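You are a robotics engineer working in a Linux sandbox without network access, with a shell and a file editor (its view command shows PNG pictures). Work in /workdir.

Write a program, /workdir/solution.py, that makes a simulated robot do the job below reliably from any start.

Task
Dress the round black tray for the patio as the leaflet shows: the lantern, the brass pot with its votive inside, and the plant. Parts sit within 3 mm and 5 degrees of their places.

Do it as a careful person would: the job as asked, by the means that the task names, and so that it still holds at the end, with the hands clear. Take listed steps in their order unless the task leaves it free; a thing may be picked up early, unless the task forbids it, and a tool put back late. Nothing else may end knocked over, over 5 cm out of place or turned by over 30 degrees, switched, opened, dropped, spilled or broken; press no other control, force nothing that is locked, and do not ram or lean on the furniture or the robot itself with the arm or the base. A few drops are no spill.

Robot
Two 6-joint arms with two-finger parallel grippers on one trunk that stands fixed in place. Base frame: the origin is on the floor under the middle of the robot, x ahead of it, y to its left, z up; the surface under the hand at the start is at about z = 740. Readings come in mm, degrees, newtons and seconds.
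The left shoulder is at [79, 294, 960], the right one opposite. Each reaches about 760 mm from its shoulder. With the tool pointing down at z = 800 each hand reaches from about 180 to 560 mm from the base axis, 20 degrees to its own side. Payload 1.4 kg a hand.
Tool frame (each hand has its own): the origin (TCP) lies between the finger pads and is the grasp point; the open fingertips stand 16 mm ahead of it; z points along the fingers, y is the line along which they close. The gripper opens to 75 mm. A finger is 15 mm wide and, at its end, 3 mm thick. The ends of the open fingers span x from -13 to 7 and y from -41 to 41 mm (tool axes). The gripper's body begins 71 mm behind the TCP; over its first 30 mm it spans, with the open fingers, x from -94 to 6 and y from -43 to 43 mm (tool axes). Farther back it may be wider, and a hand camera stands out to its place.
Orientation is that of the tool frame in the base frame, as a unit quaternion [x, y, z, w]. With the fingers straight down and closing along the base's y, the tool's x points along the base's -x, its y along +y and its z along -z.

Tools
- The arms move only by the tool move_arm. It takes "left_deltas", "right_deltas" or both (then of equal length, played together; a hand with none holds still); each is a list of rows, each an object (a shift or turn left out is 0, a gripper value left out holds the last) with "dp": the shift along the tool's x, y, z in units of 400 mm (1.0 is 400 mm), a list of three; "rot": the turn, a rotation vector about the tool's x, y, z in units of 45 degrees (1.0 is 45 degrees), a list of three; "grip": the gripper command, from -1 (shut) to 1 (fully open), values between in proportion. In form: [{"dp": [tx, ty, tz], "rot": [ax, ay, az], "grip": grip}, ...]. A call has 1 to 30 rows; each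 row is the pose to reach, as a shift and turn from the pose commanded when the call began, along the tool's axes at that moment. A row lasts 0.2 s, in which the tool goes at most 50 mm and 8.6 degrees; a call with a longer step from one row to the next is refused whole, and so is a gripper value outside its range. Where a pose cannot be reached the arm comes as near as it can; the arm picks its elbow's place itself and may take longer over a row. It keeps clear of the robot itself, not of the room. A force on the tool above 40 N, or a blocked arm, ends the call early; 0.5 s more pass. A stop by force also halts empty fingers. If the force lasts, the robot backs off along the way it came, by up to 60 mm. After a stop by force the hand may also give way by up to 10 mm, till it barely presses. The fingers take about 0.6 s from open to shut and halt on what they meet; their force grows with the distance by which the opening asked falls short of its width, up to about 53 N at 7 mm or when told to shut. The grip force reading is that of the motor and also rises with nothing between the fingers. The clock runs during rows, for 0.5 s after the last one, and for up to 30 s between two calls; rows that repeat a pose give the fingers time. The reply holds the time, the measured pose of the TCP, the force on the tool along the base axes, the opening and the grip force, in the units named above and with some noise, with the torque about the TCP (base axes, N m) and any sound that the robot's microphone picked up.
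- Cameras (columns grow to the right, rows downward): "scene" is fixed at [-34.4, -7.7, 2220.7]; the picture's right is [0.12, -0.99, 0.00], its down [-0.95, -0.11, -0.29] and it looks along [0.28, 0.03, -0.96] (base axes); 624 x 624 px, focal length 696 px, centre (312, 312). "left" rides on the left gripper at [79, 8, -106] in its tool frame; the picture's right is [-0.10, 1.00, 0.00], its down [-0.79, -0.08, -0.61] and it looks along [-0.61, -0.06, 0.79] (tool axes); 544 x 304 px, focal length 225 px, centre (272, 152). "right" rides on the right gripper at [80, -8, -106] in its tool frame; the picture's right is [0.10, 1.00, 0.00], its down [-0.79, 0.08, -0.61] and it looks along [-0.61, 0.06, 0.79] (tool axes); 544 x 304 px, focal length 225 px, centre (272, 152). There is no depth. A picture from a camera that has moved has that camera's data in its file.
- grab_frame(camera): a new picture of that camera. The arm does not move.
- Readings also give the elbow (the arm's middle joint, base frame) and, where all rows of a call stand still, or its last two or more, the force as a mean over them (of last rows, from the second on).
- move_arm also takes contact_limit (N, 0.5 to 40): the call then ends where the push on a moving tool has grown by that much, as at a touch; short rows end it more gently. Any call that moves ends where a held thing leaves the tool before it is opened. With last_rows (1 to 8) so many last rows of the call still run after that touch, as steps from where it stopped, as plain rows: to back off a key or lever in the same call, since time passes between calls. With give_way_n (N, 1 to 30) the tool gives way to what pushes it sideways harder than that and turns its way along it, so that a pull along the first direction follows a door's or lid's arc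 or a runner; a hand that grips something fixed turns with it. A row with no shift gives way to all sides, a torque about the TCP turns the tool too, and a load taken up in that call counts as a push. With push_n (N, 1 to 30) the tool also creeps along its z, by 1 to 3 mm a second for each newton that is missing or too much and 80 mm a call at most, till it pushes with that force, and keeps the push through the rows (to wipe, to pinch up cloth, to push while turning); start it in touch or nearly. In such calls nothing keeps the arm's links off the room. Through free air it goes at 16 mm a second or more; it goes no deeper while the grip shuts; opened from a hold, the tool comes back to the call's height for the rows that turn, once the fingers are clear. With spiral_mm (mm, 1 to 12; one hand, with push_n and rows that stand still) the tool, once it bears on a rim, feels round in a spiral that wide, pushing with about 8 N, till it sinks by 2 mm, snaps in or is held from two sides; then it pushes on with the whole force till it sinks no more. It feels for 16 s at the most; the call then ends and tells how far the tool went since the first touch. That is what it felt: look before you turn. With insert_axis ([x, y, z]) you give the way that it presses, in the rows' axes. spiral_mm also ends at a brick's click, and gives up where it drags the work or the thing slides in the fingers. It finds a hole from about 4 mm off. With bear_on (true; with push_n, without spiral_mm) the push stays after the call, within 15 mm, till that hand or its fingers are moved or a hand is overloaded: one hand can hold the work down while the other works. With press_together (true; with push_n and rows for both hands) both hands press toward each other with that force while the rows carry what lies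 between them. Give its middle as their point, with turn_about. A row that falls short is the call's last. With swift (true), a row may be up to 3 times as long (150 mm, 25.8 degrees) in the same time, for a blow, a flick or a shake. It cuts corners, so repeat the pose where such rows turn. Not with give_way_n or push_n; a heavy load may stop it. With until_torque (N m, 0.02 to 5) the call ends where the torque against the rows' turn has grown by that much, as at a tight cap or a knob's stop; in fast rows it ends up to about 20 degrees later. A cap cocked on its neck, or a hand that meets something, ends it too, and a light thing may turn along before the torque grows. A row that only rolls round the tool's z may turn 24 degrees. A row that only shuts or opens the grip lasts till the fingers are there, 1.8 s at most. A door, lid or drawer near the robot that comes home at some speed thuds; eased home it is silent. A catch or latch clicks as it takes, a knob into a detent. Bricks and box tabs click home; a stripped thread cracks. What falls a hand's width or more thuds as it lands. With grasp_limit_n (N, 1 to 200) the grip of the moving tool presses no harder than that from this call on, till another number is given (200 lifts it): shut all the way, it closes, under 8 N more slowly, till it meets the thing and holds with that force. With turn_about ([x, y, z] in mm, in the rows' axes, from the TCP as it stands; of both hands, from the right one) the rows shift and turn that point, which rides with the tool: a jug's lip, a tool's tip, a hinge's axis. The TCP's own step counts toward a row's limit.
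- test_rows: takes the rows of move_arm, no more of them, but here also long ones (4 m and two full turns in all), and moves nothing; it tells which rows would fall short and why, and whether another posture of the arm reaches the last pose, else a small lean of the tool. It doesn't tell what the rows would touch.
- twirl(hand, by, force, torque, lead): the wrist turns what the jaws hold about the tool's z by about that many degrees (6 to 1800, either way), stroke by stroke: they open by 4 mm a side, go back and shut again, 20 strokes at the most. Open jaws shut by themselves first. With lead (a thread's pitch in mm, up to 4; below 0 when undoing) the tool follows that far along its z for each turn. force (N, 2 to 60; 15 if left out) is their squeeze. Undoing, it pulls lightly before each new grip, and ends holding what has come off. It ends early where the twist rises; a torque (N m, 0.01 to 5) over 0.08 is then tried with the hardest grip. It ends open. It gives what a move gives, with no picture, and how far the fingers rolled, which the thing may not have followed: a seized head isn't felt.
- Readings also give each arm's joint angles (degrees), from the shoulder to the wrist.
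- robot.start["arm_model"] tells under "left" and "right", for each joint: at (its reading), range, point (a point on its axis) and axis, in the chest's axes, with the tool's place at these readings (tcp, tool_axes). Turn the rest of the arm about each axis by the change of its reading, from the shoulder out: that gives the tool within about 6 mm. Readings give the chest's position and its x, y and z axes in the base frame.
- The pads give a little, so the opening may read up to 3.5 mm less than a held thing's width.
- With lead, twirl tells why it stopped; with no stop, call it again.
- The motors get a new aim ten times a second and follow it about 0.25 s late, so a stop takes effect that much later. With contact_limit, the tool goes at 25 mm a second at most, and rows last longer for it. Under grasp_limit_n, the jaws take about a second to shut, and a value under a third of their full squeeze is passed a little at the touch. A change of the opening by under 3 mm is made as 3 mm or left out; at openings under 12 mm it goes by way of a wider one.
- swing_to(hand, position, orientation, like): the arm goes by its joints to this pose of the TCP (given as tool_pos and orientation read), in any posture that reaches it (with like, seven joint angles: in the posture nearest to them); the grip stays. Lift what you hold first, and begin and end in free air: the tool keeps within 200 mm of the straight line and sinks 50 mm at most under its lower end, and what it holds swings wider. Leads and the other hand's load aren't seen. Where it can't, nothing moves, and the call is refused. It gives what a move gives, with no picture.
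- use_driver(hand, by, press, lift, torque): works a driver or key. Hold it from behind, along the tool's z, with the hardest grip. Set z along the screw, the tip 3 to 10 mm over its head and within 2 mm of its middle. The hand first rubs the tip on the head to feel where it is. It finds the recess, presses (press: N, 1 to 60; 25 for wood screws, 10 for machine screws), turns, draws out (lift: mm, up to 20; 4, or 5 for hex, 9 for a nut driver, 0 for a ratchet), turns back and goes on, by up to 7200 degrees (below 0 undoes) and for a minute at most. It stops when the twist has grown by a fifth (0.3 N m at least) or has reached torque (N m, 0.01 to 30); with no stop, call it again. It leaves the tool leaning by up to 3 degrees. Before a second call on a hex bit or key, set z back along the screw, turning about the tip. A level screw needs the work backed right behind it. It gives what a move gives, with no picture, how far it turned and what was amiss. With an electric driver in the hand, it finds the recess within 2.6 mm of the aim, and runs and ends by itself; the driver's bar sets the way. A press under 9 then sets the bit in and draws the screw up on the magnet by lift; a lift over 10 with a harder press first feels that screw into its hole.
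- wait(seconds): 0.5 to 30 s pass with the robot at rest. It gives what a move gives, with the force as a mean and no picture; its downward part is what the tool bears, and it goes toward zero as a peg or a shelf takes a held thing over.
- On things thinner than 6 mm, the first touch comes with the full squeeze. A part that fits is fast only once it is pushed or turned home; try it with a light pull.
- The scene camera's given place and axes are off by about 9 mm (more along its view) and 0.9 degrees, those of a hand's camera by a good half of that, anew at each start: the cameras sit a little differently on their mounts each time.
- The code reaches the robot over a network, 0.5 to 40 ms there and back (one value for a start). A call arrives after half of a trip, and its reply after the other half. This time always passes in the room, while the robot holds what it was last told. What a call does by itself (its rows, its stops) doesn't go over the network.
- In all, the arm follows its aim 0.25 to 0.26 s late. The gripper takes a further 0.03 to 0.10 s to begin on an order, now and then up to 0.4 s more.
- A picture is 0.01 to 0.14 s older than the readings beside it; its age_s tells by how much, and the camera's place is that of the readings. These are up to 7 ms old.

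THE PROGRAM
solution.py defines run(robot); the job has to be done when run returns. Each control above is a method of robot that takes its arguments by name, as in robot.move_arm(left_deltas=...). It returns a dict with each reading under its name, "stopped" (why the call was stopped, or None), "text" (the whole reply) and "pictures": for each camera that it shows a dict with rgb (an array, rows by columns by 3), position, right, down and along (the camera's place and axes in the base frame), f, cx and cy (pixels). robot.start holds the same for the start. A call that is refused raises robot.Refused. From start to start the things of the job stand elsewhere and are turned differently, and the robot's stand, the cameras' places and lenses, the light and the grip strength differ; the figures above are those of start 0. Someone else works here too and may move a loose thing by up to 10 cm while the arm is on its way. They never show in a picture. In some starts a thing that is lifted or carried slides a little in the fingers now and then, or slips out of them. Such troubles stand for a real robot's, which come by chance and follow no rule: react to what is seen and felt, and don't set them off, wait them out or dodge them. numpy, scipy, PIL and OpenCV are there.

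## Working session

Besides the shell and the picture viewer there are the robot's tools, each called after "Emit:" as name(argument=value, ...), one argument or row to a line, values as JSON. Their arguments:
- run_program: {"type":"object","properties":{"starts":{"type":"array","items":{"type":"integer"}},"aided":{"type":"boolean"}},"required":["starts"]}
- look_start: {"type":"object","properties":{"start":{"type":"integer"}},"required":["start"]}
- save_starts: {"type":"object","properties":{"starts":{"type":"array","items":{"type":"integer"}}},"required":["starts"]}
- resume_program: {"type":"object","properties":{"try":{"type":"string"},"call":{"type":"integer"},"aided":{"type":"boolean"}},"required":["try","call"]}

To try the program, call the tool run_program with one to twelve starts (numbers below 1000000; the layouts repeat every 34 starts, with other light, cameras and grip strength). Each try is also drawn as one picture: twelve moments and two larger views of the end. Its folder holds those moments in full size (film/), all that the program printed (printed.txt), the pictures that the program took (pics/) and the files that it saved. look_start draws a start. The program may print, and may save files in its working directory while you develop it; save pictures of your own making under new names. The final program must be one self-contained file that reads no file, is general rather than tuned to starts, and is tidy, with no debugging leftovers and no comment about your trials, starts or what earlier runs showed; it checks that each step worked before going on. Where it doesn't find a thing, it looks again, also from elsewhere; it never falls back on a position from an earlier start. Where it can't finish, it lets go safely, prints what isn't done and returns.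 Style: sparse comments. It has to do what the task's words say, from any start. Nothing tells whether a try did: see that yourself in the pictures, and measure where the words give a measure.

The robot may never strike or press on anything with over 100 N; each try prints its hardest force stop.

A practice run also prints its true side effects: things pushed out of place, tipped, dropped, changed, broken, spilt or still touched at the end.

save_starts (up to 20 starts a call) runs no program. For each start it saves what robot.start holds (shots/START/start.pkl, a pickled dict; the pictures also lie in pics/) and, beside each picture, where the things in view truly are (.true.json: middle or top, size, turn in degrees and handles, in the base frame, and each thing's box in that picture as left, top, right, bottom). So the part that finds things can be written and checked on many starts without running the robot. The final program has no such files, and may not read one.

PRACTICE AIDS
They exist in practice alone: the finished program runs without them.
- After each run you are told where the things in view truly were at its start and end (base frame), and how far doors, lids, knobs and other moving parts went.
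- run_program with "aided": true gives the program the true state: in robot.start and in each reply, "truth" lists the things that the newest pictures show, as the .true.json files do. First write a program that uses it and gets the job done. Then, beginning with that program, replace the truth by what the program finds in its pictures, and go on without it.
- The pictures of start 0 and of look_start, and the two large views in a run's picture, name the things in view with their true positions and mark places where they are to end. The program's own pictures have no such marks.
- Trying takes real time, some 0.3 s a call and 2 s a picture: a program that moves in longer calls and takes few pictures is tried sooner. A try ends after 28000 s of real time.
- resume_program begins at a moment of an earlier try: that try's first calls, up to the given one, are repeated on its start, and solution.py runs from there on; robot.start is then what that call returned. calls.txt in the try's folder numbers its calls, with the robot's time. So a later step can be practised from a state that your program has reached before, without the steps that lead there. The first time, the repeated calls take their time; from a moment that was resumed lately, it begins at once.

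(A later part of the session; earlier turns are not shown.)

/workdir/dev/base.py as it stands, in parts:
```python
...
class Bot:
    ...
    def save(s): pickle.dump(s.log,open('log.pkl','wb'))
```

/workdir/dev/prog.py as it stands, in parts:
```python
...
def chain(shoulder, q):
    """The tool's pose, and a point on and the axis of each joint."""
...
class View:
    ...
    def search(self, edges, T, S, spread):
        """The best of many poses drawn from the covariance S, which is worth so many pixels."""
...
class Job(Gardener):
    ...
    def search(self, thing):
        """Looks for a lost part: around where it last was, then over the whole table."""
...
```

```bash
cd /workdir && grep -n "STRETCHED" src/*.py | cut -c1-200; grep -n "choose candle" runs/035_start350/log.txt | head; cat > t127.py <<'EOF'
# landing error of loaded glides against the elbow's bend
import glob,re,sys;import numpy as np
sys.path[:0]=['dev'];import prog as P
rows=[]
for f in sorted(glob.glob('runs/03[1345]*/log.txt')):
    held=None
    for l in open(f):
        m=re.search(r'lifted (\w+ ?[a-z]*) ',l)
        if m: held=m[1].strip();n=0
        if 'placed' in l or 'TROUBLE' in l or 'release' in l: held=None
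        m=re.search(r'play (\w) (\d+) q \[(.*?)\] err \[(.*?)\]',l)
        if m: last=m
        m=re.search(r'over (\w+ ?[a-z]*) \[(.*?)\]',l)
        if m and held and last and int(last[2])<12:
            off=np.array(m[2].split(),float);q=np.array(last[3].split(),float)*P.RAD;e=np.array(last[4].split(),float)*P.RAD
            seat={'votive':7.5,'candle':20.5,'sleeve':8.5,'pot lid':7,'lantern lid':7,'sprig':40}.get(held,0)
            if off[2]>seat+3:
                sh=np.array([60,300,960.]);d=P.chain(sh,q)[0][:3,3]-P.chain(sh,q-e)[0][:3,3]
                rows.append((q[2]/P.RAD,np.hypot(*d[:2]),abs(d[2]),held))
            last=None
a=np.array([r[:3] for r in rows])
for lo in range(20,130,10):
    s=(a[:,0]>=lo)&(a[:,0]<lo+10)
    if s.any(): print(lo,s.sum(),'lateral med %.1f p90 %.1f | z med %.1f p90 %.1f'%(np.median(a[s,1]),np.percentile(a[s,1],90),np.median(a[s,2]),np.percentile(a[s,2],90)),{h:sum(1 for r,k in zip(rows,s) if k and r[3]==h) for h in set(r[3] for r,k in zip(rows,s) if k)})
EOF
OMP_NUM_THREADS=1 python t127.py
```

```text
src/a_geom.py:120:STRETCHED = 29 * RAD
src/a_geom.py:154:    return ((q > LOW + spare) & (q < HIGH - spare) & (q[..., 2:3] > STRETCHED + spare)).all(-1)
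src/f_plan.py:152:        spare[..., 2] = np.minimum(spare[..., 2], q[..., 2] - STRETCHED)
448:[179] choose candle left 0.34 pitch 24.0
449:[179] choose candle left 0.34 pitch 24.0
552:[225] choose candle left 1.44 pitch 40.0
553:[225] choose candle left 1.35 pitch 32.0
1561:[719] choose candle left 0.4 pitch 32.0
1728:[805] choose candle left 0.33 pitch 24.0
1729:[805] choose candle left 0.33 pitch 24.0
20 2 lateral med 1.4 p90 1.8 | z med 7.2 p90 8.8 {'candle': 2}
30 12 lateral med 1.5 p90 2.3 | z med 1.3 p90 2.7 {'lantern lid': 3, 'candle': 5, 'sleeve': 3, 'pot lid': 1}
40 54 lateral med 1.3 p90 3.0 | z med 1.8 p90 5.9 {'sleeve': 1, 'planter': 2, 'lantern lid': 12, 'pot lid': 5, 'candle': 34}
50 158 lateral med 1.4 p90 2.8 | z med 1.2 p90 3.7 {'sleeve': 21, 'planter': 12, 'lantern base': 71, 'lantern lid': 13, 'pot': 17, 'pot lid': 19, 'candle': 5}
60 278 lateral med 1.2 p90 2.2 | z med 1.0 p90 2.8 {'sleeve': 37, 'planter': 24, 'lantern base': 27, 'lantern lid': 95, 'pot': 9, 'pot lid': 29, 'candle': 57}
70 300 lateral med 1.2 p90 2.2 | z med 0.8 p90 2.3 {'sleeve': 177, 'planter': 8, 'lantern base': 15, 'lantern lid': 8, 'pot': 8, 'pot lid': 62, 'sprig': 10, 'votive': 4, 'candle': 8}
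80 186 lateral med 1.0 p90 2.2 | z med 0.7 p90 2.0 {'sleeve': 64, 'planter': 25, 'lantern base': 11, 'lantern lid': 13, 'pot': 20, 'pot lid': 25, 'sprig': 6, 'votive': 2, 'candle': 20}
90 152 lateral med 1.1 p90 2.3 | z med 1.0 p90 1.9 {'sleeve': 43, 'planter': 12, 'lantern base': 7, 'pot': 17, 'pot lid': 17, 'sprig': 49, 'votive': 5, 'candle': 2}
100 141 lateral med 1.0 p90 1.9 | z med 0.6 p90 1.6 {'sleeve': 4, 'lantern base': 6, 'pot': 20, 'pot lid': 10, 'sprig': 56, 'votive': 37, 'candle': 8}
110 130 lateral med 1.0 p90 1.9 | z med 0.7 p90 1.7 {'planter': 16, 'sleeve': 2, 'pot': 9, 'pot lid': 4, 'sprig': 77, 'votive': 20, 'candle': 2}
120 139 lateral med 1.0 p90 1.8 | z med 0.6 p90 1.5 {'planter': 3, 'sleeve': 1, 'pot': 15, 'pot lid': 20, 'sprig': 92, 'votive': 8}
```

```bash
cd /workdir && cat > t128.py <<'EOF'
# sleeve insertions look by look: eye, fit, error of the estimate against the base's, true offset
import sys,glob,re;import numpy as np
np.set_printoptions(precision=1,suppress=True)
for d in sorted(sum((glob.glob(f'runs/{r}*') for r in sys.argv[2:]),[])):
    L=open(d+'/log.txt').read().split('\n');on=False
    for l in L:
        m=re.search(r'choose sleeve (\w+) \S+ pitch ([\d.]+)',l)
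        if m: pitch=m[1][0]+m[2]
        if 'lifted sleeve' in l: on=True;print(d[5:],pitch);k=0
        if not on: continue
        if 'moved' in l: print('   ',l[:110])
        m=re.search(r'\[(\d+)\] look \d+ (\w+) (.*)',l)
        if m: call,eye=m[1],m[2][0];f=' '.join(x for x in m[3].split() if x[:4] in('slee','lane'))
        m=re.search(r'base true \[(.*?)\] t\d+ y\S+ err \[(.*?)\].*sleeve true \[(.*?)\] t(\d+) y\S+ err \[(.*?)\] t([\d.]+)',l)
        if m:
            a=lambda s:np.array(s.split(),float);k+=1
            if k<=int(sys.argv[1]): print('  ',call,eye,f.ljust(26),'err',a(m[5])-a(m[2]),'true',a(m[3])-a(m[1])-[0,0,68],'tilt',m[4],m[6])
        if 'placed sleeve' in l or 'TROUBLE' in l: on=False;print('   ',k,'looks',l[:80])
EOF
python t128.py 60 035_start350 | cut -c1-130
```

```text
035_start350 l40.0
   266 l                            err [0.2 0.  0.4] true [  0.   4. 102.] tilt 1 0.5
   268 l                            err [-1.3  0.3  0. ] true [ 0.  1. 27.] tilt 1 0.2
    [270] moved sleeve 0.46 0.65 [ -6.76 -17.15   1.9    3.08  -1.85   1.95]
   270 r lane:49/100 slee:88/65     err [ -2.4  -2.  -14.6] true [-2.  0. 24.] tilt 1 5.8
   272 r lane:50/80 slee:73/18      err [ -1.4  -2.1 -13.4] true [-3.  0. 23.] tilt 1 5.8
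   275 l                            err [ -2.7  -2.8 -17.8] true [ 3.  3. 34.] tilt 6 0.3
   276 r lane:34/100 slee:81/15     err [ -4.1  -2.5 -17.8] true [ 4.  3. 34.] tilt 6 0.3
    6 looks [278] TROUBLE Trouble('the sleeve has slipped')
035_start350 l40.0
   301 l                            err [-0.2  0.   1.1] true [ -2.   3. 100.] tilt 1 0.8
   303 l                            err [-1.   0.6  0.1] true [ 0.  2. 26.] tilt 0 0.0
   306 r lane:32/100 slee:78/29     err [0.  0.7 2.2] true [-1.  2. 24.] tilt 0 0.0
   309 r lane:50/86 slee:110/69     err [ 0.1 -1.  -0.3] true [-2.  1. 22.] tilt 1 1.5
   311 l                            err [-2.2 -2.1 -3.8] true [ 1.  2. 20.] tilt 1 0.3
   312 r lane:40/98 slee:110/69     err [-0.9 -2.   0. ] true [ 1.  2. 20.] tilt 1 0.8
   314 l                            err [ 0.1 -2.6 -0.9] true [-1.  2. 17.] tilt 1 0.3
   315 r lane:39/100 slee:110/70    err [ 0.  -2.4 -0.2] true [-1.  2. 17.] tilt 1 0.2
   317 l                            err [ 0.  -3.1 -0.6] true [-1.  2.  9.] tilt 1 0.5
   318 r lane:38/100 slee:106/70    err [-0.5 -2.7 -0.3] true [-1.  2.  9.] tilt 1 0.1
   320 l                            err [ 1.3 -3.2 -0.3] true [0. 1. 8.] tilt 1 0.8
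   321 r lane:32/100 slee:99/64     err [ 1.6 -4.4 -2. ] true [0. 1. 8.] tilt 1 1.8
   324 l                            err [ 2.7 -5.3 -1.1] true [-5.  6. 25.] tilt 3 0.1
    [325] moved sleeve 0.55 0.68 [ 1.21  0.59  1.72 -0.89 -0.23  0.5 ]
   325 r lane:46/98 slee:110/68     err [ 0.  -2.5  0.5] true [-5.  6. 25.] tilt 3 2.7
   327 l                            err [-2.  -1.1 -1.2] true [-1.  2. 14.] tilt 1 0.3
   328 r lane:44/95 slee:108/71     err [-1.1 -2.1 -0.1] true [-1.  2. 14.] tilt 1 0.2
   330 l                            err [ 0.5 -3.4  1.2] true [-1.  3. 13.] tilt 0 0.3
   331 r lane:38/100 slee:109/67    err [-0.2 -3.1  0.6] true [-1.  3. 13.] tilt 0 0.4
   333 l                            err [-1.  -1.9 -0.1] true [ 0.  4. 14.] tilt 1 0.1
   334 r lane:40/100 slee:110/74    err [-0.6 -2.4  0. ] true [ 0.  4. 14.] tilt 1 0.4
   336 l                            err [ 1.1 -3.   0.6] true [1. 5. 9.] tilt 2 1.2
   337 r lane:31/100 slee:106/58    err [ 1.  -2.8  0.1] true [1. 5. 9.] tilt 2 1.2
   340 l                            err [ 0.7 -2.9 -0.4] true [-3.  5. 25.] tilt 1 0.1
   341 r lane:47/100 slee:109/71    err [ 0.5 -2.8 -0.5] true [-3.  5. 25.] tilt 1 0.1
   343 r lane:38/100 slee:63/73     err [ 0.8 -1.4 -0.2] true [-3.  5. 25.] tilt 1 1.3
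   346 r lane:33/100 slee:84/43     err [-0.3 -0.9 -0.3] true [-2.  5. 25.] tilt 1 1.3
   348 l                            err [0.5 0.  0.1] true [-3.  2. 15.] tilt 0 0.1
   349 r lane:27/100 slee:78/36     err [0.5 0.1 0.1] true [-3.  2. 15.] tilt 0 0.1
   351 l                            err [ 0.6 -0.6  0.5] true [-1.  1.  0.] tilt 0 0.2
   352 r lane:29/100 slee:57/35     err [ 0.9 -0.4  0.5] true [-1.  1.  0.] tilt 0 0.2
   357 l slee:299/71                err [-0.1  0.6  0.3] true [0. 0. 0.] tilt 0 0.1
   359 l lane:64/62 slee:208/95     err [0.1 0.1 0.3] true [0. 0. 0.] tilt 0 0.1
    32 looks [359] placed sleeve [('lantern base', np.float64(1.8)), ('candle', np.float64(1.
035_start350 l40.0
   498 l                            err [ 2.2  0.  -0.5] true [ -5.  -1. 100.] tilt 0 0.8
   500 l                            err [ 2.4 -2.2  0.3] true [-4.  2. 27.] tilt 1 0.1
   503 r lane:39/38 slee:87/57      err [-1.4 -9.4 -4.1] true [-5.  3. 25.] tilt 1 3.5
    [505] moved sleeve 0.21 0.91 [12.65 -3.88 -1.71  1.21  3.11 -1.15]
   505 r lane:38/13 slee:66/91      err [10.1 -8.2  3.6] true [-5.  4. 23.] tilt 1 1.0
   507 l                            err [ 9.4 -4.3 -1.6] true [-9.  6. 18.] tilt 1 0.3
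   508 r lane:34/12 slee:69/94      err [10.4 -4.1 -1.6] true [-9.  6. 18.] tilt 1 1.0
   510 l                            err [11.  -4.5 -1.4] true [-12.   7.  17.] tilt 0 0.2
   511 r lane:35/9 slee:68/97       err [10.7 -4.1 -1.4] true [-12.   7.  17.] tilt 0 0.0
   513 l                            err [10.1 -4.7 -1.5] true [-12.   6.  17.] tilt 0 0.0
   514 r lane:33/6 slee:68/96       err [10.3 -4.3 -0.9] true [-12.   6.  17.] tilt 0 0.1
   516 l                            err [10.5 -3.7 -0.9] true [-12.   5.   9.] tilt 0 0.3
   517 r lane:33/9 slee:69/91       err [10.7 -3.7 -0.7] true [-12.   5.   9.] tilt 0 0.5
   519 l                            err [11.7 -4.7 -0.6] true [-12.   5.   9.] tilt 1 0.7
   520 r lane:33/12 slee:68/96      err [11.7 -4.4 -0.5] true [-12.   5.   9.] tilt 1 0.7
   523 l                            err [11.7 -4.2 -0.9] true [-13.   5.  27.] tilt 0 0.2
   524 r lane:34/21 slee:69/96      err [11.6 -4.1 -0.9] true [-13.   5.  27.] tilt 0 0.2
   526 l                            err [11.1 -2.9 -0.3] true [-12.   4.  15.] tilt 0 0.2
   527 r lane:34/15 slee:69/96      err [11.2 -3.1 -0.3] true [-12.   4.  15.] tilt 0 0.3
   529 l                            err [11.4 -3.8 -0.9] true [-14.   5.  14.] tilt 0 0.2
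   530 r lane:34/12 slee:68/99      err [11.1 -3.6 -0.7] true [-14.   5.  14.] tilt 0 0.3
   532 l                            err [11.1 -3.8 -0.3] true [-11.   3.  16.] tilt 0 0.4
   533 r lane:31/16 slee:69/99      err [11.3 -3.9 -0.5] true [-11.   3.  16.] tilt 0 0.6
   535 l                            err [11.8 -3.7 -0.4] true [-15.   5.  14.] tilt 1 0.2
   536 r lane:33/15 slee:68/99      err [11.7 -3.6 -0.5] true [-15.   5.  14.] tilt 1 0.4
   538 l                            err [11.4 -3.7 -0.5] true [-11.   3.   9.] tilt 1 0.7
   539 r lane:19/58 slee:68/93      err [12.6 -8.2 -0.4] true [-11.   3.   9.] tilt 1 0.8
   542 l                            err [11.9 -7.4 -1.2] true [-14.   8.  24.] tilt 1 0.5
   543 r lane:34/9 slee:68/96       err [11.9 -7.4 -1. ] true [-14.   8.  24.] tilt 1 0.4
   545 r lane:41/7 slee:79/94       err [12.  -8.5 -0.6] true [-14.   9.  23.] tilt 1 0.3
   548 r lane:22/41 slee:71/38      err [13.  -9.5  0.4] true [-15.  10.  22.] tilt 1 0.3
   550 l                            err [12.4 -8.2 -0.9] true [-13.   8.  17.] tilt 0 0.1
   551 r lane:16/44 slee:68/35      err [12.4 -8.2 -0.9] true [-13.   8.  17.] tilt 0 0.1
   553 l                            err [12.3 -8.5 -1.3] true [-10.   5.  10.] tilt 1 0.9
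   554 r slee:63/35                 err [12.3 -8.5 -1.3] true [-10.   5.  10.] tilt 1 0.9
   557 l                            err [13.1 -8.2 -0.8] true [-16.   8.  25.] tilt 1 0.3
   558 r lane:21/38 slee:71/32      err [13.1 -8.1 -0.8] true [-16.   8.  25.] tilt 1 0.3
   560 l                            err [11.9 -8.2 -0.9] true [-14.   8.  15.] tilt 1 0.3
   561 r lane:23/30 slee:67/33      err [11.9 -8.2 -0.9] true [-14.   8.  15.] tilt 1 0.3
   563 l                            err [12.6 -8.1 -1.2] true [-9.  4. 10.] tilt 1 1.0
   564 r slee:50/34                 err [12.6 -8.1 -1.2] true [-9.  4. 10.] tilt 1 1.0
   567 l                            err [12.6 -8.4 -1. ] true [-17.   9.  24.] tilt 1 0.6
   568 r lane:24/33 slee:71/35      err [12.6 -8.4 -1. ] true [-17.   9.  24.] tilt 1 0.6
   570 r lane:22/36 slee:71/34      err [12.6 -8.4 -1. ] true [-17.   9.  24.] tilt 1 0.6
   573 r lane:46/11 slee:111/68     err [12.4 -9.6 -0.4] true [-17.   9.  25.] tilt 1 1.0
   575 l                            err [ 12.2 -10.    0.9] true [-12.   9.  15.] tilt 1 0.1
   576 r lane:36/14 slee:109/65     err [ 11.8 -10.4   0.2] true [-11.   9.  15.] tilt 1 0.3
   578 l                            err [12.7 -9.5 -0.4] true [-14.   9.  14.] tilt 1 0.3
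   579 r lane:45/9 slee:106/75      err [12.3 -9.6 -0.4] true [-14.   9.  14.] tilt 1 0.4
   581 l                            err [12.7 -9.4  0. ] true [-8.  5. 10.] tilt 1 1.2
   582 r slee:96/69                 err [12.9 -9.5  0.1] true [-8.  5. 10.] tilt 1 1.2
   584 l                            err [12.4 -9.7 -0.2] true [-12.   8.  26.] tilt 1 0.4
   585 r lane:47/6 slee:106/70      err [12.5 -9.8 -0.7] true [-12.   8.  26.] tilt 1 0.4
   587 l                            err [ 12.7 -10.4  -0.8] true [-14.  10.  16.] tilt 1 0.3
   588 r lane:45/11 slee:107/65     err [ 12.7 -10.4  -0.6] true [-14.  10.  16.] tilt 1 0.4
   590 l                            err [12.9 -9.8 -0.6] true [-15.   9.  15.] tilt 1 0.1
   591 r lane:47/15 slee:107/70     err [12.6 -9.5 -0.5] true [-15.   9.  15.] tilt 1 0.2
   593 l                            err [12.2 -9.3  0.1] true [-13.   8.  15.] tilt 1 0.2
   594 r lane:40/15 slee:107/65     err [ 12.3 -10.4   0.2] true [-13.   9.  15.] tilt 1 0.4
   596 l                            err [12.5 -9.6 -0.1] true [-13.   9.  15.] tilt 1 0.3
   597 r lane:46/17 slee:107/68     err [12.6 -9.8  0.1] true [-13.   9.  15.] tilt 1 0.3
    84 looks [638] TROUBLE Trouble('the sleeve does not go into its place')
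035_start350 l40.0
   662 l                            err [-6.8  5.3 -1.8] true [  4.  -1. 101.] tilt 2 1.1
   664 l                            err [-8.5  5.9 -3.5] true [ 6. -6. 29.] tilt 3 0.1
   666 r lane:57/84 slee:99/58      err [-1.8 -0.1  0.9] true [ 5. -6. 27.] tilt 3 3.4
   668 r lane:39/92 slee:94/48      err [-0.1 -0.1  0.3] true [ 4. -6. 26.] tilt 3 3.2
   670 l                            err [-1.7 -0.4 -2. ] true [ 1.  1. 17.] tilt 0 0.3
   671 r lane:44/95 slee:95/54      err [-0.7 -1.  -0.2] true [ 1.  2. 17.] tilt 0 0.3
   673 l                            err [-1.2 -0.8 -0.8] true [ 1.  2. 17.] tilt 0 0.2
   674 r lane:44/95 slee:92/59      err [-0.8 -0.7 -0.6] true [ 1.  2. 17.] tilt 0 0.3
   676 l                            err [-1.1 -0.1 -0.7] true [-1.  1. 14.] tilt 0 0.1
   677 r lane:46/100 slee:84/67     err [-0.9 -0.2 -0.7] true [-1.  1. 14.] tilt 0 0.2
   679 l                            err [-0.5 -0.5 -0.7] true [1. 0. 2.] tilt 0 0.3
   680 r lane:40/100 slee:89/74     err [-0.2 -0.2 -0.6] true [1. 0. 2.] tilt 0 0.1
   683 l                            err [-0.2  0.   0.1] true [ 0.  0. 26.] tilt 1 0.5
   684 r lane:44/100 slee:91/56     err [ 0.1 -0.2  0. ] true [ 0.  0. 26.] tilt 1 0.6
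   686 l                            err [ 0.2 -0.6 -0.7] true [-2.  1. 15.] tilt 0 0.1
   687 r lane:45/100 slee:85/67     err [ 0.2 -0.6 -0.1] true [-2.  1. 14.] tilt 0 0.1
   689 l                            err [ 0.5 -0.6 -0.7] true [-2.  1.  1.] tilt 0 0.2
   690 r lane:45/100 slee:94/85     err [-0.4  0.1 -0.4] true [-1.  1.  1.] tilt 0 0.3
   695 l slee:305/73                err [ 0.8 -0.4 -0.2] true [-1.  0.  0.] tilt 0 0.1
   697 l lane:67/63 slee:208/94     err [ 0.9 -0.6 -0.1] true [-1.  0.  0.] tilt 0 0.2
    20 looks [697] placed sleeve [('lantern base', np.float64(14.2)), ('candle', np.float64(1
035_start350 l40.0
    [741] moved lantern base 0.48 0.77 [ 0.15  0.21  1.09  0.63 -2.29  1.05]
    0 looks [775] TROUBLE Trouble('the lantern base is not in its place')
035_start350 l48.0
   870 l                            err [ 0.5  0.4 -0.5] true [ -2.   3. 103.] tilt 1 0.5
   872 l                            err [-0.3  0.9 -1.8] true [ 0.  0. 27.] tilt 1 0.2
   875 r lane:21/95 slee:74/41      err [0.7 1.7 0.2] true [-1. -1. 25.] tilt 0 0.2
   878 r lane:38/97 slee:67/72      err [ 0.1  1.4 -1.2] true [-2. -1. 22.] tilt 0 0.5
   880 l                            err [-2.3  1.2 -6.1] true [ 2. -2. 21.] tilt 1 0.2
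   881 r lane:37/89 slee:71/68      err [-0.8  1.  -2.7] true [ 2. -2. 21.] tilt 1 0.9
   883 l                            err [-0.5 -0.1 -2.1] true [ 0. -2. 19.] tilt 1 0.4
   884 r lane:36/97 slee:68/69      err [-0.5  0.1 -1.4] true [ 0. -2. 19.] tilt 1 0.4
   886 l                            err [-0.3  0.6 -1.5] true [-2.  0. 15.] tilt 1 0.4
   887 r lane:42/100 slee:65/77     err [-0.2  0.7 -1.6] true [-2.  0. 15.] tilt 1 0.3
   889 l                            err [-0.1  0.4 -1.5] true [ 0. -1. 17.] tilt 1 0.1
   890 r lane:37/100 slee:67/75     err [-0.1  0.4 -1.6] true [ 0. -1. 17.] tilt 1 0.2
   892 l                            err [-0.6  0.7 -1.9] true [1. 0. 7.] tilt 0 0.4
   893 r lane:34/100 slee:44/61     err [-0.7  0.9  2.1] true [1. 0. 3.] tilt 0 0.4
   896 l                            err [-0.2  0.7 -1.6] true [-1.  1. 25.] tilt 0 0.4
   897 r lane:41/100 slee:69/75     err [-0.1  0.7 -1.5] true [-1.  1. 25.] tilt 0 0.2
   899 l                            err [-1.3  0.6 -2.4] true [ 1. -1. 17.] tilt 1 0.2
   900 r lane:37/100 slee:68/72     err [ 0.   0.7 -1.7] true [ 0. -1. 16.] tilt 1 0.1
   902 l                            err [-0.6  1.6 -2.5] true [0. 0. 1.] tilt 0 0.3
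   903 r lane:39/100 slee:42/62     err [-0.5  2.  -2.5] true [0. 0. 1.] tilt 0 0.3
   906 l                            err [-0.1  1.4 -2.8] true [-2.  1. 27.] tilt 1 0.2
   907 r lane:42/100 slee:66/77     err [-0.4  1.4 -2.5] true [-2.  1. 27.] tilt 1 0.2
   909 r lane:42/100 slee:70/74     err [-0.5  1.6 -3.1] true [-2.  1. 27.] tilt 1 0.6
   912 r lane:20/100 slee:70/30     err [-1.6  3.4 -3.1] true [-1. -1. 27.] tilt 1 0.5
   914 l                            err [-1.   1.2 -2.7] true [ 1. -1. 17.] tilt 1 0.2
   915 r lane:17/100 slee:62/44     err [-1.   1.2 -2.7] true [ 1. -1. 17.] tilt 1 0.2
   917 l                            err [-0.5  1.1 -2.5] true [ 2. -2.  8.] tilt 1 0.5
   918 r lane:15/100 slee:50/42     err [-0.5  2.  -2.5] true [ 2. -2.  8.] tilt 1 0.5
   921 l                            err [-0.3  1.1 -2.9] true [ 0. -3. 29.] tilt 1 0.2
   922 r lane:17/94 slee:66/42      err [-0.5  1.1 -2.9] true [ 0. -3. 29.] tilt 1 0.2
   924 l                            err [ 0.1  1.4 -2.4] true [-1. -2. 17.] tilt 1 0.2
   925 r lane:15/100 slee:62/40     err [-0.1  1.5 -2.4] true [-1. -2. 17.] tilt 1 0.2
   927 l                            err [ 0.2  1.6 -2.4] true [ 0. -1. 17.] tilt 1 0.2
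   928 r lane:18/100 slee:61/41     err [ 0.   1.6 -2.4] true [ 0. -1. 17.] tilt 1 0.2
   930 l                            err [-0.3  1.7 -2.1] true [ 0. -1.  1.] tilt 1 0.2
   931 r lane:18/100 slee:46/43     err [-0.4  1.8 -2.1] true [ 0. -1.  1.] tilt 1 0.2
   936 l slee:296/67                err [-0.3  0.8  0.1] true [ 0. -1.  0.] tilt 0 0.0
   938 l lane:65/72 slee:210/96     err [0.2 0.3 0.1] true [ 0. -1.  0.] tilt 0 0.0
    38 looks [938] placed sleeve [('lantern base', np.float64(1.1)), ('candle', np.float64(1.
```

```bash
cd /workdir && python t128.py 12 035_start34 035_start351 035_start354 035_start356 035_start36 035_start37 | cut -c1-112
```

```text
035_start344 l32.0
   345 l slee:165/65                err [ 1.7 -0.1  0.4] true [  3.   1. 107.] tilt 1 0.6
   347 l slee:156/71                err [0.4 0.1 0. ] true [ 3. -2. 28.] tilt 1 1.2
   349 r lane:45/98 slee:124/56     err [ 2.2  0.  -2.2] true [ 2. -3. 28.] tilt 1 0.8
    [352] moved sleeve 0.68 0.95 [-0.21  0.26 -1.32  0.86  0.2  -0.42]
   352 r slee:66/95                 err [ 0.8  0.6 -2. ] true [ 2. -3. 30.] tilt 2 1.1
   354 l slee:160/73                err [ 1.   0.1 -0.4] true [ 1. -2. 17.] tilt 1 1.3
   355 r slee:109/93                err [-0.1  0.3  0.1] true [ 2. -2. 16.] tilt 1 1.3
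   357 l slee:160/71                err [ 1.  -0.2 -0.1] true [-4.  0. 14.] tilt 0 0.2
   358 r lane:16/100 slee:103/97    err [ 0.8  0.  -0.3] true [-4.  0. 14.] tilt 0 0.2
   360 l slee:163/67                err [ 0.  -0.1 -0.3] true [ 2.  1. 17.] tilt 1 0.7
   361 r slee:98/91                 err [ 0.  -0.1 -0.9] true [ 2.  1. 17.] tilt 1 0.6
   363 l slee:160/72                err [0.3 0.  0. ] true [-5.  5. 12.] tilt 1 0.9
   364 r lane:21/100 slee:110/94    err [ 0.3 -0.1 -0.4] true [-5.  5. 12.] tilt 1 1.0
    22 looks [383] placed sleeve [('lantern base', np.float64(0.8)), ('candle', np.float64(0.
035_start349 l48.0
   222 l                            err [ 1.9 -0.3 -0.8] true [ -1.   0. 105.] tilt 1 0.2
   224 l                            err [ 0.9  0.1 -0.6] true [-2.  1. 24.] tilt 1 0.3
   226 r lane:32/100 slee:118/57    err [-0.1  0.2  0. ] true [-3.  1. 23.] tilt 1 1.9
   229 r lane:22/100 slee:65/85     err [1.6 0.2 0.9] true [-5.  1. 21.] tilt 1 1.9
   231 l                            err [-1.  -0.1 -3.1] true [ 0.  3. 15.] tilt 1 0.4
   232 r lane:21/95 slee:101/89     err [ 0.6  1.3 -1.4] true [ 0.  2. 15.] tilt 1 0.6
   234 l                            err [ 0.9  0.4 -0.7] true [-1.  1. 15.] tilt 1 0.2
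   235 r lane:19/100 slee:105/90    err [ 0.9  0.8 -0.9] true [-1.  1. 15.] tilt 1 0.4
   237 l                            err [ 0.7  1.1 -1.2] true [-2. -2. 15.] tilt 0 0.3
   238 r lane:18/100 slee:99/88     err [ 0.6  2.  -1.5] true [-2. -3. 15.] tilt 0 0.4
   240 l                            err [ 0.5  1.6 -1. ] true [-1. -2. 15.] tilt 1 0.2
   241 r lane:18/100 slee:98/87     err [ 0.5  1.7 -0.8] true [-1. -2. 15.] tilt 1 0.2
    22 looks [261] placed sleeve [('lantern base', np.float64(0.8)), ('candle', np.float64(0.
035_start351 l24.0
   262 l slee:242/71                err [ 0.4  0.4 -0.1] true [  1.   0. 106.] tilt 0 0.3
   264 l slee:242/61                err [0.5 0.6 0. ] true [ 0. -2. 26.] tilt 0 0.2
   267 r lane:42/98 slee:114/51     err [-0.2  0.8  0.6] true [-1. -2. 24.] tilt 0 0.8
   270 r lane:39/95 slee:78/86      err [0.1 0.7 0.9] true [-1. -2. 23.] tilt 1 0.7
   272 l slee:238/64                err [ 0.   0.9 -0.3] true [-1. -1. 16.] tilt 1 0.6
   273 r lane:40/100 slee:80/84     err [ 0.2  0.7 -0.6] true [-1. -1. 16.] tilt 1 0.6
   275 l slee:240/70                err [-0.5  0.1 -0.2] true [0. 0. 0.] tilt 0 0.1
   276 r lane:40/95 slee:87/85      err [-0.5  0.3 -0.1] true [0. 0. 0.] tilt 0 0.1
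   280 l slee:290/82                err [-0.1 -1.1 -0.1] true [0. 1. 0.] tilt 0 0.1
   282 l lane:28/54 slee:189/99     err [-0.1 -1.1  0.2] true [0. 1. 0.] tilt 0 0.1
    10 looks [282] placed sleeve [('lantern base', np.float64(0.3)), ('candle', np.float64(0.
035_start354 l32.0
   256 l slee:227/69                err [0.3 0.8 0.6] true [  0.  -2. 104.] tilt 0 0.2
   258 l slee:203/73                err [0.3 0.4 0.3] true [-3.  0. 23.] tilt 0 0.3
   261 r lane:36/100 slee:93/76     err [ 0.4 -0.1 -0.6] true [-4.  1. 21.] tilt 0 0.8
   263 r lane:41/98 slee:78/82      err [ 1.  -0.3 -0.1] true [-5.  1. 20.] tilt 1 0.8
   265 l slee:195/72                err [ 0.4  0.5 -0.2] true [-2.  1. 15.] tilt 0 0.3
   266 r lane:43/100 slee:81/88     err [ 0.6  0.2 -0.9] true [-2.  1. 15.] tilt 0 0.4
   268 l slee:211/70                err [ 0.6 -0.2 -0.3] true [ 0.  0. 15.] tilt 0 0.2
   269 r lane:41/100 slee:81/90     err [-0.4 -0.3  0.3] true [ 1.  0. 14.] tilt 0 0.2
   271 l slee:199/70                err [-0.2 -0.6  0.1] true [1. 0. 0.] tilt 0 0.1
   272 r lane:38/100 slee:90/92     err [-0.2 -0.7  0.1] true [1. 0. 0.] tilt 0 0.1
   276 l slee:301/80                err [-0.2 -0.5  0.3] true [1. 0. 0.] tilt 0 0.1
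   278 l lane:28/64 slee:191/100    err [-0.2 -0.5  0.3] true [1. 0. 0.] tilt 0 0.1
    12 looks [278] placed sleeve [('lantern base', np.float64(0.6)), ('candle', np.float64(0.
035_start356 l32.0
   242 l slee:200/88                err [ 0.  -0.1  1.3] true [  1.   0. 104.] tilt 0 0.4
   244 l slee:192/92                err [ 0.7 -0.5  0.4] true [-2. -1. 22.] tilt 0 0.4
   247 r lane:34/100 slee:99/32     err [1.7 0.5 1.4] true [-3. -2. 21.] tilt 1 0.4
   249 r lane:21/100 slee:52/87     err [ 0.   0.5 -0.2] true [-3. -2. 20.] tilt 1 1.0
   251 l slee:203/84                err [-0.1  0.3  1. ] true [ 0. -2. 14.] tilt 0 0.5
   252 r lane:15/73 slee:50/82      err [0.  0.3 0.8] true [ 0. -2. 14.] tilt 0 0.4
   254 l slee:198/86                err [-0.1 -0.8 -0.2] true [ 1.  1. 15.] tilt 0 0.3
    [255] moved sleeve 0.78 0.95 [ 0.4  -0.84  0.71 -0.12  0.09  0.24]
   255 r lane:17/100 slee:39/95     err [-0.3 -0.4 -0.8] true [ 1.  1. 15.] tilt 0 0.2
   257 l slee:184/85                err [-0.4  0.3  0.8] true [ 1.  0. 14.] tilt 0 0.2
   258 r lane:18/78 slee:52/88      err [-0.4  0.3  0.7] true [ 1.  0. 14.] tilt 0 0.1
   260 l slee:191/84                err [-0.4 -0.1  0.2] true [1. 0. 0.] tilt 0 0.3
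   261 r lane:17/88 slee:57/91      err [-0.8 -0.1  0. ] true [1. 0. 0.] tilt 0 0.2
    14 looks [269] placed sleeve [('lantern base', np.float64(0.9)), ('candle', np.float64(0.
035_start363 l32.0
   246 l slee:234/86                err [0.8 0.  0. ] true [ -1.  -1. 101.] tilt 0 0.4
   248 l slee:234/92                err [ 0.2 -0.5  0.5] true [-3.  1. 23.] tilt 1 0.4
   251 r lane:37/97 slee:72/46      err [ 0.1 -0.2 -0.2] true [-4.  1. 21.] tilt 1 1.2
   253 r lane:29/100 slee:41/71     err [ 0.1 -0.4  0.5] true [-4.  1. 20.] tilt 1 1.2
   255 l slee:235/85                err [ 0.3 -0.7  0.2] true [ 1.  0. 18.] tilt 1 0.9
   256 r lane:15/100 slee:46/61     err [ 0.3 -0.7  0.3] true [ 1.  0. 18.] tilt 1 0.8
   258 l slee:234/85                err [ 0.5 -0.4  0. ] true [ 1.  0. 18.] tilt 1 0.8
   259 r lane:15/100 slee:47/66     err [ 0.3 -0.3  0.4] true [ 1.  0. 18.] tilt 1 0.7
   261 l slee:235/81                err [ 0.4 -1.1  1. ] true [-6.  3. 11.] tilt 1 0.6
   262 r lane:30/100 slee:53/75     err [ 0.2 -1.1  0.8] true [-6.  3. 11.] tilt 1 0.7
   264 l slee:234/83                err [ 1.1 -0.7  0.5] true [-1.  1. 14.] tilt 0 0.1
   265 r lane:21/100 slee:45/76     err [-0.3 -0.7  0.4] true [ 0.  1. 14.] tilt 0 0.1
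    16 looks [276] placed sleeve [('lantern base', np.float64(1.1)), ('candle', np.float64(1.
035_start363 l32.0
    [571] moved candle 0.55 0.78 [-0.57 -8.51  2.18 -0.58 -5.33  2.21]
    [571] moved candle 0.78 0.94 [ 0.   -2.3   4.42 -1.1   5.83 -2.66]
035_start363 l40.0
   601 l                            err [ 0.5 -0.2 -0.2] true [ -1.   0. 102.] tilt 0 0.4
   603 l                            err [-0.4  0.2 -0.6] true [ 1. -1. 27.] tilt 0 0.3
   606 r lane:32/100 slee:70/36     err [1.6 0.  2.3] true [-1. -1. 24.] tilt 0 0.3
   608 r lane:20/95 slee:58/59      err [ 0.6 -0.2  2.6] true [-1. -1. 23.] tilt 0 0.7
   610 l                            err [-0.8 -1.  -0.8] true [ 1.  0. 16.] tilt 1 0.1
   611 r lane:19/89 slee:52/65      err [ 0.5 -0.9  0.2] true [ 1.  0. 16.] tilt 1 0.7
   613 l                            err [ 0.9 -1.3  0.2] true [ 0. -1. 16.] tilt 1 0.5
   614 r lane:16/94 slee:57/68      err [ 0.9 -0.8  0. ] true [ 0. -1. 16.] tilt 1 0.4
   616 l                            err [ 0.1 -0.9  0. ] true [-5.  2. 11.] tilt 0 0.6
   617 r lane:30/97 slee:55/75      err [ 0.5 -0.9  0.1] true [-5.  2. 11.] tilt 0 0.4
   619 l                            err [ 0.8 -1.  -0.4] true [-2.  1. 14.] tilt 0 0.2
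   620 r lane:23/96 slee:56/73      err [ 0.4 -1.  -0.3] true [-2.  1. 14.] tilt 0 0.5
    16 looks [630] placed sleeve [('lantern base', np.float64(0.8)), ('candle', np.float64(0.
035_start367 l24.0
   304 l slee:249/73                err [-0.3  0.7  0.7] true [  4.   0. 105.] tilt 0 0.5
   306 l slee:250/69                err [-0.1  0.4  0.3] true [ 0. -2. 26.] tilt 0 0.2
   309 r lane:44/93 slee:118/54     err [ 1.6 -0.2 -2.2] true [-1. -2. 24.] tilt 0 1.7
    [312] moved sleeve 0.56 0.73 [-0.94 -0.66 -0.45  1.6  -0.15 -1.2 ]
   312 r lane:20/100 slee:60/73     err [ 0.6  0.5 -0.8] true [-2. -2. 22.] tilt 0 1.0
    [314] moved sleeve 0.39 0.75 [ 0.58  2.56  0.1  -1.11  2.03 -0.52]
   314 l slee:249/75                err [-0.1  0.9  1.1] true [ 1. -2. 18.] tilt 1 1.3
   315 r slee:61/69                 err [ 0.   0.8 -0.5] true [ 1. -2. 19.] tilt 1 1.3
   317 l slee:249/75                err [-0.3  0.3  0.1] true [-1. -2. 15.] tilt 0 0.3
   318 r lane:18/100 slee:60/68     err [-0.3  0.2 -0.2] true [-1. -2. 15.] tilt 0 0.3
   320 l slee:250/73                err [0.  1.  0.5] true [ 0. -1. 15.] tilt 0 0.2
   321 r lane:18/100 slee:61/69     err [0.1 0.8 0. ] true [ 0. -1. 15.] tilt 0 0.2
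   323 l lane:15/100 slee:247/79    err [-0.6  0.7  0.2] true [0. 0. 0.] tilt 0 0.1
   324 r lane:20/100 slee:64/70     err [-0.6  0.7  0.4] true [0. 0. 0.] tilt 0 0.1
    14 looks [330] placed sleeve [('lantern base', np.float64(0.9)), ('candle', np.float64(0.
035_start371 l24.0
   296 l slee:244/75                err [0.  0.9 0.1] true [ -1.   2. 103.] tilt 1 0.9
   298 l slee:246/74                err [-0.3  0.3 -0.1] true [ 0.  1. 25.] tilt 1 0.6
   301 r lane:39/97 slee:89/70      err [-0.5  0.9 -1.3] true [-1.  0. 24.] tilt 1 1.3
   304 r lane:25/92 slee:92/76      err [ 0.3  0.8 -0.1] true [-2.  0. 22.] tilt 1 1.2
   306 l slee:244/75                err [-1.2  0.4 -0.9] true [ 2.  0. 18.] tilt 1 0.7
   307 r lane:20/90 slee:91/75      err [-0.8 -0.6 -0.6] true [ 2.  1. 18.] tilt 1 0.8
   309 l slee:244/77                err [ 0.2  0.6 -0.7] true [-1. -2. 16.] tilt 0 0.2
   310 r lane:22/95 slee:93/75      err [0.1 0.6 0. ] true [-1. -2. 15.] tilt 0 0.2
   312 l slee:244/76                err [ 0.   0.  -0.1] true [ 0. -2. 15.] tilt 0 0.1
   313 r lane:20/90 slee:93/65      err [-0.1  0.   0.1] true [ 0. -2. 15.] tilt 0 0.1
   315 l slee:244/76                err [-0.2 -0.6 -0.4] true [ 1. -1. 15.] tilt 0 0.2
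   316 r lane:20/90 slee:91/73      err [-0.4 -0.5 -0.1] true [ 1. -1. 15.] tilt 0 0.3
    16 looks [327] placed sleeve [('lantern base', np.float64(0.8)), ('candle', np.float64(0.
035_start372 l32.0
   225 l slee:222/74                err [ 1.1 -0.2  0.7] true [  3.   3. 103.] tilt 0 0.6
   227 l slee:222/77                err [ 1.6 -0.6  0.1] true [-3.  0. 23.] tilt 0 0.1
   230 r lane:36/94 slee:68/38      err [ 2.7 -0.7  2.1] true [-4.  0. 21.] tilt 0 0.1
   232 r lane:41/83 slee:69/55      err [ 1.2 -0.3  0.3] true [-5. -1. 20.] tilt 1 1.0
   234 l slee:227/69                err [ 1.  -2.3 -0.4] true [ 0.  3. 16.] tilt 1 1.1
   235 r lane:35/97 slee:61/79      err [ 0.6 -2.   1. ] true [ 0.  3. 15.] tilt 1 1.1
   237 l slee:224/75                err [ 0.1 -1.1 -0.2] true [-1.  1. 14.] tilt 1 0.6
   238 r lane:40/90 slee:62/90      err [ 0.  -1.1 -0.3] true [-1.  1. 14.] tilt 1 0.5
   240 l slee:223/79                err [ 1.1 -1.3 -0.2] true [0. 0. 0.] tilt 0 0.4
   241 r lane:34/97 slee:88/86      err [ 0.7 -1.   0. ] true [0. 0. 0.] tilt 0 0.2
   244 l slee:223/75                err [-0.1 -0.8  0.7] true [ 0.  0. 22.] tilt 0 0.5
   245 r lane:38/97 slee:62/61      err [-0.2 -0.9 -0.4] true [ 0.  0. 23.] tilt 0 0.4
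    22 looks [264] placed sleeve [('lantern base', np.float64(0.8)), ('candle', np.float64(0.
```

```bash
cd /workdir && python - <<'EOF'
from PIL import Image
ims=[Image.open(f'runs/035_start350/v{n}.jpg') for n in (309,503,505,545)]
w,h=ims[0].size
s=Image.new('RGB',(2*800,2*447))
for i,im in enumerate(ims): s.paste(im.resize((800,447)),(i%2*800,i//2*447))
s.save('tmp/sheet.png')
EOF
cat src/d_vision.py | sed -n 70,238p; grep -n "sleeve" -A6 src/b_shapes.py | head -40
```

```text
def pixels(points):
    return points[..., :2] / np.maximum(points[..., 2:], 1.) * FOCAL + CENTRE


def sample(image, uv, how=cv2.INTER_LINEAR):
    count = uv.size // 2
    flat = np.zeros((count // 256 + 1, 256, 2), np.float32)
    flat.reshape(-1, 2)[:count] = uv.reshape(-1, 2)
    return cv2.remap(image, flat, None, how).reshape(flat.size // 2, -1)[:count].reshape(uv.shape[:-1] + image.shape[2:])


class Fit:
    """A pose in the camera frame, its information matrix and how well its edges matched."""

    def __init__(self, T, H, count, match):
        self.T, self.H, self.count, self.match = T, H, count, match


class View:
    """One picture from a hand camera."""

    def __init__(self, rgb, arm):
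        self.arm, self.rgb = arm, rgb
        self.lab = cv2.GaussianBlur(cv2.cvtColor(np.float32(rgb) / 255, cv2.COLOR_RGB2Lab), (0, 0), .7)
        self.free = np.ones((HEIGHT, WIDTH), np.uint8)
        self.depth = np.full((HEIGHT, WIDTH), 1e4, np.float32)
        self.fits = {}
        self.camera = arm.camera()

    def mask_hand(self):
        T, half = inverse(self.arm.lens()), self.arm.width / 2
        finger = np.vstack([FINGER, [[-60, 0, -60], [12, 0, -63]]]) + [0, half, 0]
        rail = np.array([[x, y, z] for x, z in ((12, -61), (17, -64), (12, -100), (-60, -100)) for y in (-half - 20, half + 20)])
        for points in (finger[[0, 1, 2, 3, 4, 5, 9, 8]], finger[[0, 5, 6, 7, 9, 8]], rail):
            for side in (1, -1):
                cv2.fillConvexPoly(self.free, cv2.convexHull(np.int32(pixels(carry(T, points * [1, side, 1])) + .5)), 0)
        self.free = cv2.erode(self.free, np.ones((7, 7), np.uint8), borderValue=0)
        self.depth *= self.free

    def mask_arm(self, arm):
        """Notes what the other arm hides."""
        centres, radii, _ = arm.balls(arm.q, arm.width)
        centres = carry(inverse(self.camera), centres)
        for centre, radius in zip(centres, radii):
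            if radius and centre[Z] > max(radius, .5 * norm(centre)):
                size = int(1.15 * radius * FOCAL * norm(centre) / centre[Z] ** 2)
                disc = cv2.circle(np.zeros_like(self.free), np.int32(pixels(centre)).tolist(), size, 1, -1) > 0
                self.depth[disc] = np.minimum(self.depth[disc], centre[Z])
        for finger in np.split(centres[radii == 0], 2):
            if (finger[:, Z] > .3 * norm(finger, axis=1)).all():
                patch = cv2.fillConvexPoly(np.zeros_like(self.free), cv2.convexHull(np.int32(pixels(finger))), 1) > 0
                self.depth[patch] = np.minimum(self.depth[patch], finger[:, Z].mean())

    def shows(self, points):
        return (points[..., Z] > 25) & (points[..., Z] < sample(self.depth, pixels(points), cv2.INTER_NEAREST))

    def slope(self, tint, blur, masked):
        """The direction in which a tint grows, faded out where it hardly does."""
        image = cv2.GaussianBlur(self.lab if tint == ANY else self.lab @ TINTS[tint], (0, 0), blur)
        g = np.stack([cv2.Sobel(image, cv2.CV_32F, 1, 0), cv2.Sobel(image, cv2.CV_32F, 0, 1)], -1) * (blur + .5) / 8
        if tint == ANY:
            g = np.take_along_axis(g, (g * g).sum(3).argmax(2)[..., None, None], 2)[:, :, 0]
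        return g / np.sqrt((g * g).sum(2, keepdims=True) + 3) * (self.free[..., None] if masked else 1)

    def score(self, edges, poses, blur):
        """How well the edges lie on the picture's, and how much of them shows, for each of many poses."""
        if len(poses) > 600:
            return np.hstack([self.score(edges, some, blur) for some in np.array_split(poses, len(poses) // 600 + 1)])
        points = carry(poses, edges[:, :3])
        uv = pixels(points)
        way = unit(pixels(carry(poses, edges[:, :3] + .2 * edges[:, 3:6])) - uv)
        total = np.zeros(uv.shape[:-1])
        for tint in np.unique(edges[:, 6]).astype(int):
            k = edges[:, 6] == tint
            g = sample(self.slope(tint, blur, not self.free.all()), uv[:, k])
            fit = g[..., 0] * way[:, k, 1] - g[..., 1] * way[:, k, 0]
            total[:, k] = np.where(edges[k, 7] == EITHER, abs(fit), fit * edges[k, 7])
        shown = self.shows(points)
        return np.array([(np.maximum(total * total * total, -.2) * shown).mean(1), shown.mean(1)])

    def visible(self, shape, T, others=(), shaded=False):
        edges = shape.edges(T)
        edges[shaded & (edges[:, 6] == shape.fades), 6:] = ANY, EITHER
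        if len(edges):
            edges = edges[self.shows(carry(T, edges[:, :3]))]
        if len(edges) and shape is not SHAPES['hand']:
            edges = edges[~shape.hides(edges[:, :3], inverse(T)[:3, 3], 2., -.8)]
        for other, there in others:
            if len(edges):
                back = inverse(there)
                edges = edges[~other.hides(carry(back @ T, edges[:, :3]), back[:3, 3], 4., 1.5)]
        return edges

    def linear(self, edges, T):
        """Each edge point's pixel, its normal there, and how a step of the pose moves it along that."""
        points = carry(T, edges[:, :3])
        uv = pixels(points)
        way = unit(pixels(carry(T, edges[:, :3] + .2 * edges[:, 3:6])) - uv)
        normal = np.c_[way[:, 1], -way[:, 0]]
        g = np.c_[normal, -(normal * points[:, :2]).sum(1) / points[:, Z]] * FOCAL / points[:, 2:]
        return uv, normal, np.c_[g, np.cross(points - T[:3, 3], g)]

    def offsets(self, edges, uv, normal, reach):
        """How far along its normal each edge point lies from the picture's edge, and that edge's strength."""
        s = np.arange(-reach - 1, reach + 1.1, .5)
        lab = sample(self.lab, uv[:, None] + normal[:, None] * s[:, None], cv2.INTER_CUBIC)
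        change, s = lab[:, 2:] - lab[:, :-2], s[2:-2]
        size = norm(change, axis=2)
        wanted = (change * TINTS[edges[:, 6].astype(int), None]).sum(2)
        wanted = np.where(edges[:, 7:] == EITHER, size, np.minimum(size, 3 * wanted * edges[:, 7:]))[:, 1:-1]
        a, b, c = size[:, :-2], size[:, 1:-1], size[:, 2:]
        peaks = np.where((b >= a) & (b >= c), np.maximum(wanted, 0), 0)
        k = np.arange(len(uv)), (np.sqrt(peaks) * np.exp(-(s / reach) ** 2)).argmax(1)
        fine = .25 * (a - c)[k] / np.minimum((a - 2 * b + c)[k], -1e-6)
        return s[k[1]] + np.clip(fine, -.5, .5), peaks[k]

    def search(self, edges, T, S, spread):
        """The best of many poses drawn from the covariance S, which is worth so many pixels."""
        random = np.random.default_rng(0)
        edges = edges[::max(1, len(edges) // 110)]
        values, axes = np.linalg.eigh(S)
        root, best, scale = axes * np.sqrt(np.maximum(values, 0)), np.zeros(6), 1.
        while spread * scale > .5:
            blur = float(np.clip(np.round(spread * scale / 4), .5, 4))
            draws = best + scale * random.normal(size=(int(np.clip(250 * spread * scale, 300, 4000)), 6))
            draws[0] = best
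            score = self.score(edges, nudged(T, draws @ root.T), blur)[0]
            best, scale = draws[(score - .003 * (draws ** 2).sum(1)).argmax()], scale * .35
        return nudged(T, root @ best)

    def fit(self, shape, T, S, others=(), shaded=False):
        """Lays a shape's edges on the picture's, starting from the pose T with the covariance S."""
        edges, start = self.visible(shape, T, others, shaded), T
        if len(edges) < 14:
            return None
        G = self.linear(edges, T)[2]
        spread = np.percentile(np.sqrt(((G @ S) * G).sum(1)), 80)
        if spread > 1:
            T = self.search(edges, T, S, spread)
            edges = self.visible(shape, T, others, shaded)
            if len(edges) < 14:
                return None
        for reach in (3, 2.5, 2, 2, 2):
            uv, normal, G = self.linear(edges, T)
            d, strength = self.offsets(edges, uv, normal, reach)
            weight = np.clip((strength - .8) / 4, 0, 1) / (1 + (d / (.28 * reach)) ** 2) ** 1.5 / .45 ** 2
            swell = edges[:, 7] * weight
            pull, total = G.T @ swell, abs(swell).sum() + 1 / (1. if shape.tip else .15) ** 2
            H = G.T @ (G * weight[:, None]) - np.outer(pull, pull) / total
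            b = G.T @ (weight * d) - pull * (swell @ d) / total
            off = gap(T, start)
            step = S @ np.linalg.solve(np.eye(6) + H @ S, b + H @ off) - off
            T, b = nudged(T, step), b - H @ step
        rest = np.linalg.solve(H + np.diag(sigmas(30, 20) ** -2), b)
        fit = Fit(T, H, len(edges), np.mean((abs(d) < .9) & (strength > 1.8)))
        fit.rest, fit.edges = rest, edges
        fit.d, fit.weight, fit.G = d, weight, G  # dbg
        return fit

    def colours(self, wood):
        """Masks of the parts' colours, with the light's cast taken out by the table's colour."""
        h, s, v = cv2.split(cv2.cvtColor(cv2.GaussianBlur(np.float32(self.rgb), (0, 0), .8) * np.float32(WOOD / wood), cv2.COLOR_RGB2HSV))
        masks = {'black': (v < .42) & (s < .3), 'white': (v > .38) & (s < .22),
                 'cream': (v > .42) & (s > .09) & (s < .36) & (h > 36) & (h < 70),
                 'brass': (h > 24) & (h < 62) & ((s > .62) | (h > 43) & (s > .35)),
                 'pink': ((h > 320) | (h < 24)) & (s > .14),
                 'moss': (h > 54) & (h < 115) & (s > .15) & (v < .55)}
        return {name: np.uint8(mask) * self.free for name, mask in masks.items()}
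148:    'sleeve': Shape(
149-        [(48.2, 0), (54, 0), (54, 149.5), (48.2, 149.5), (48.2, 0)],
150-        [(54.1, 148.8, PALE, IN, ALL), (48.2, 149.4, PALE, OUT, ALL), (53.8, .9, PALE, IN, NEAR)], [(54, 5, 54, 145, PALE)],
151-        paint=[(51, 149, 'white')], kg=.36, waist=75),
152-    'lantern lid': Shape(
153-        [(0, 0), (47, 0), (47, 6), (55, 6), (55, 10.5), (41, 15), (40, 21), (9, 25), (11, 27), (11, 42.5), (0, 42.5)],
154-        [(55.3, 10.2, PALE, IN, ALL), (40.9, 20.9, PALE, IN, NEAR), (41.2, 16.4, PALE, OUT, NEAR),
```

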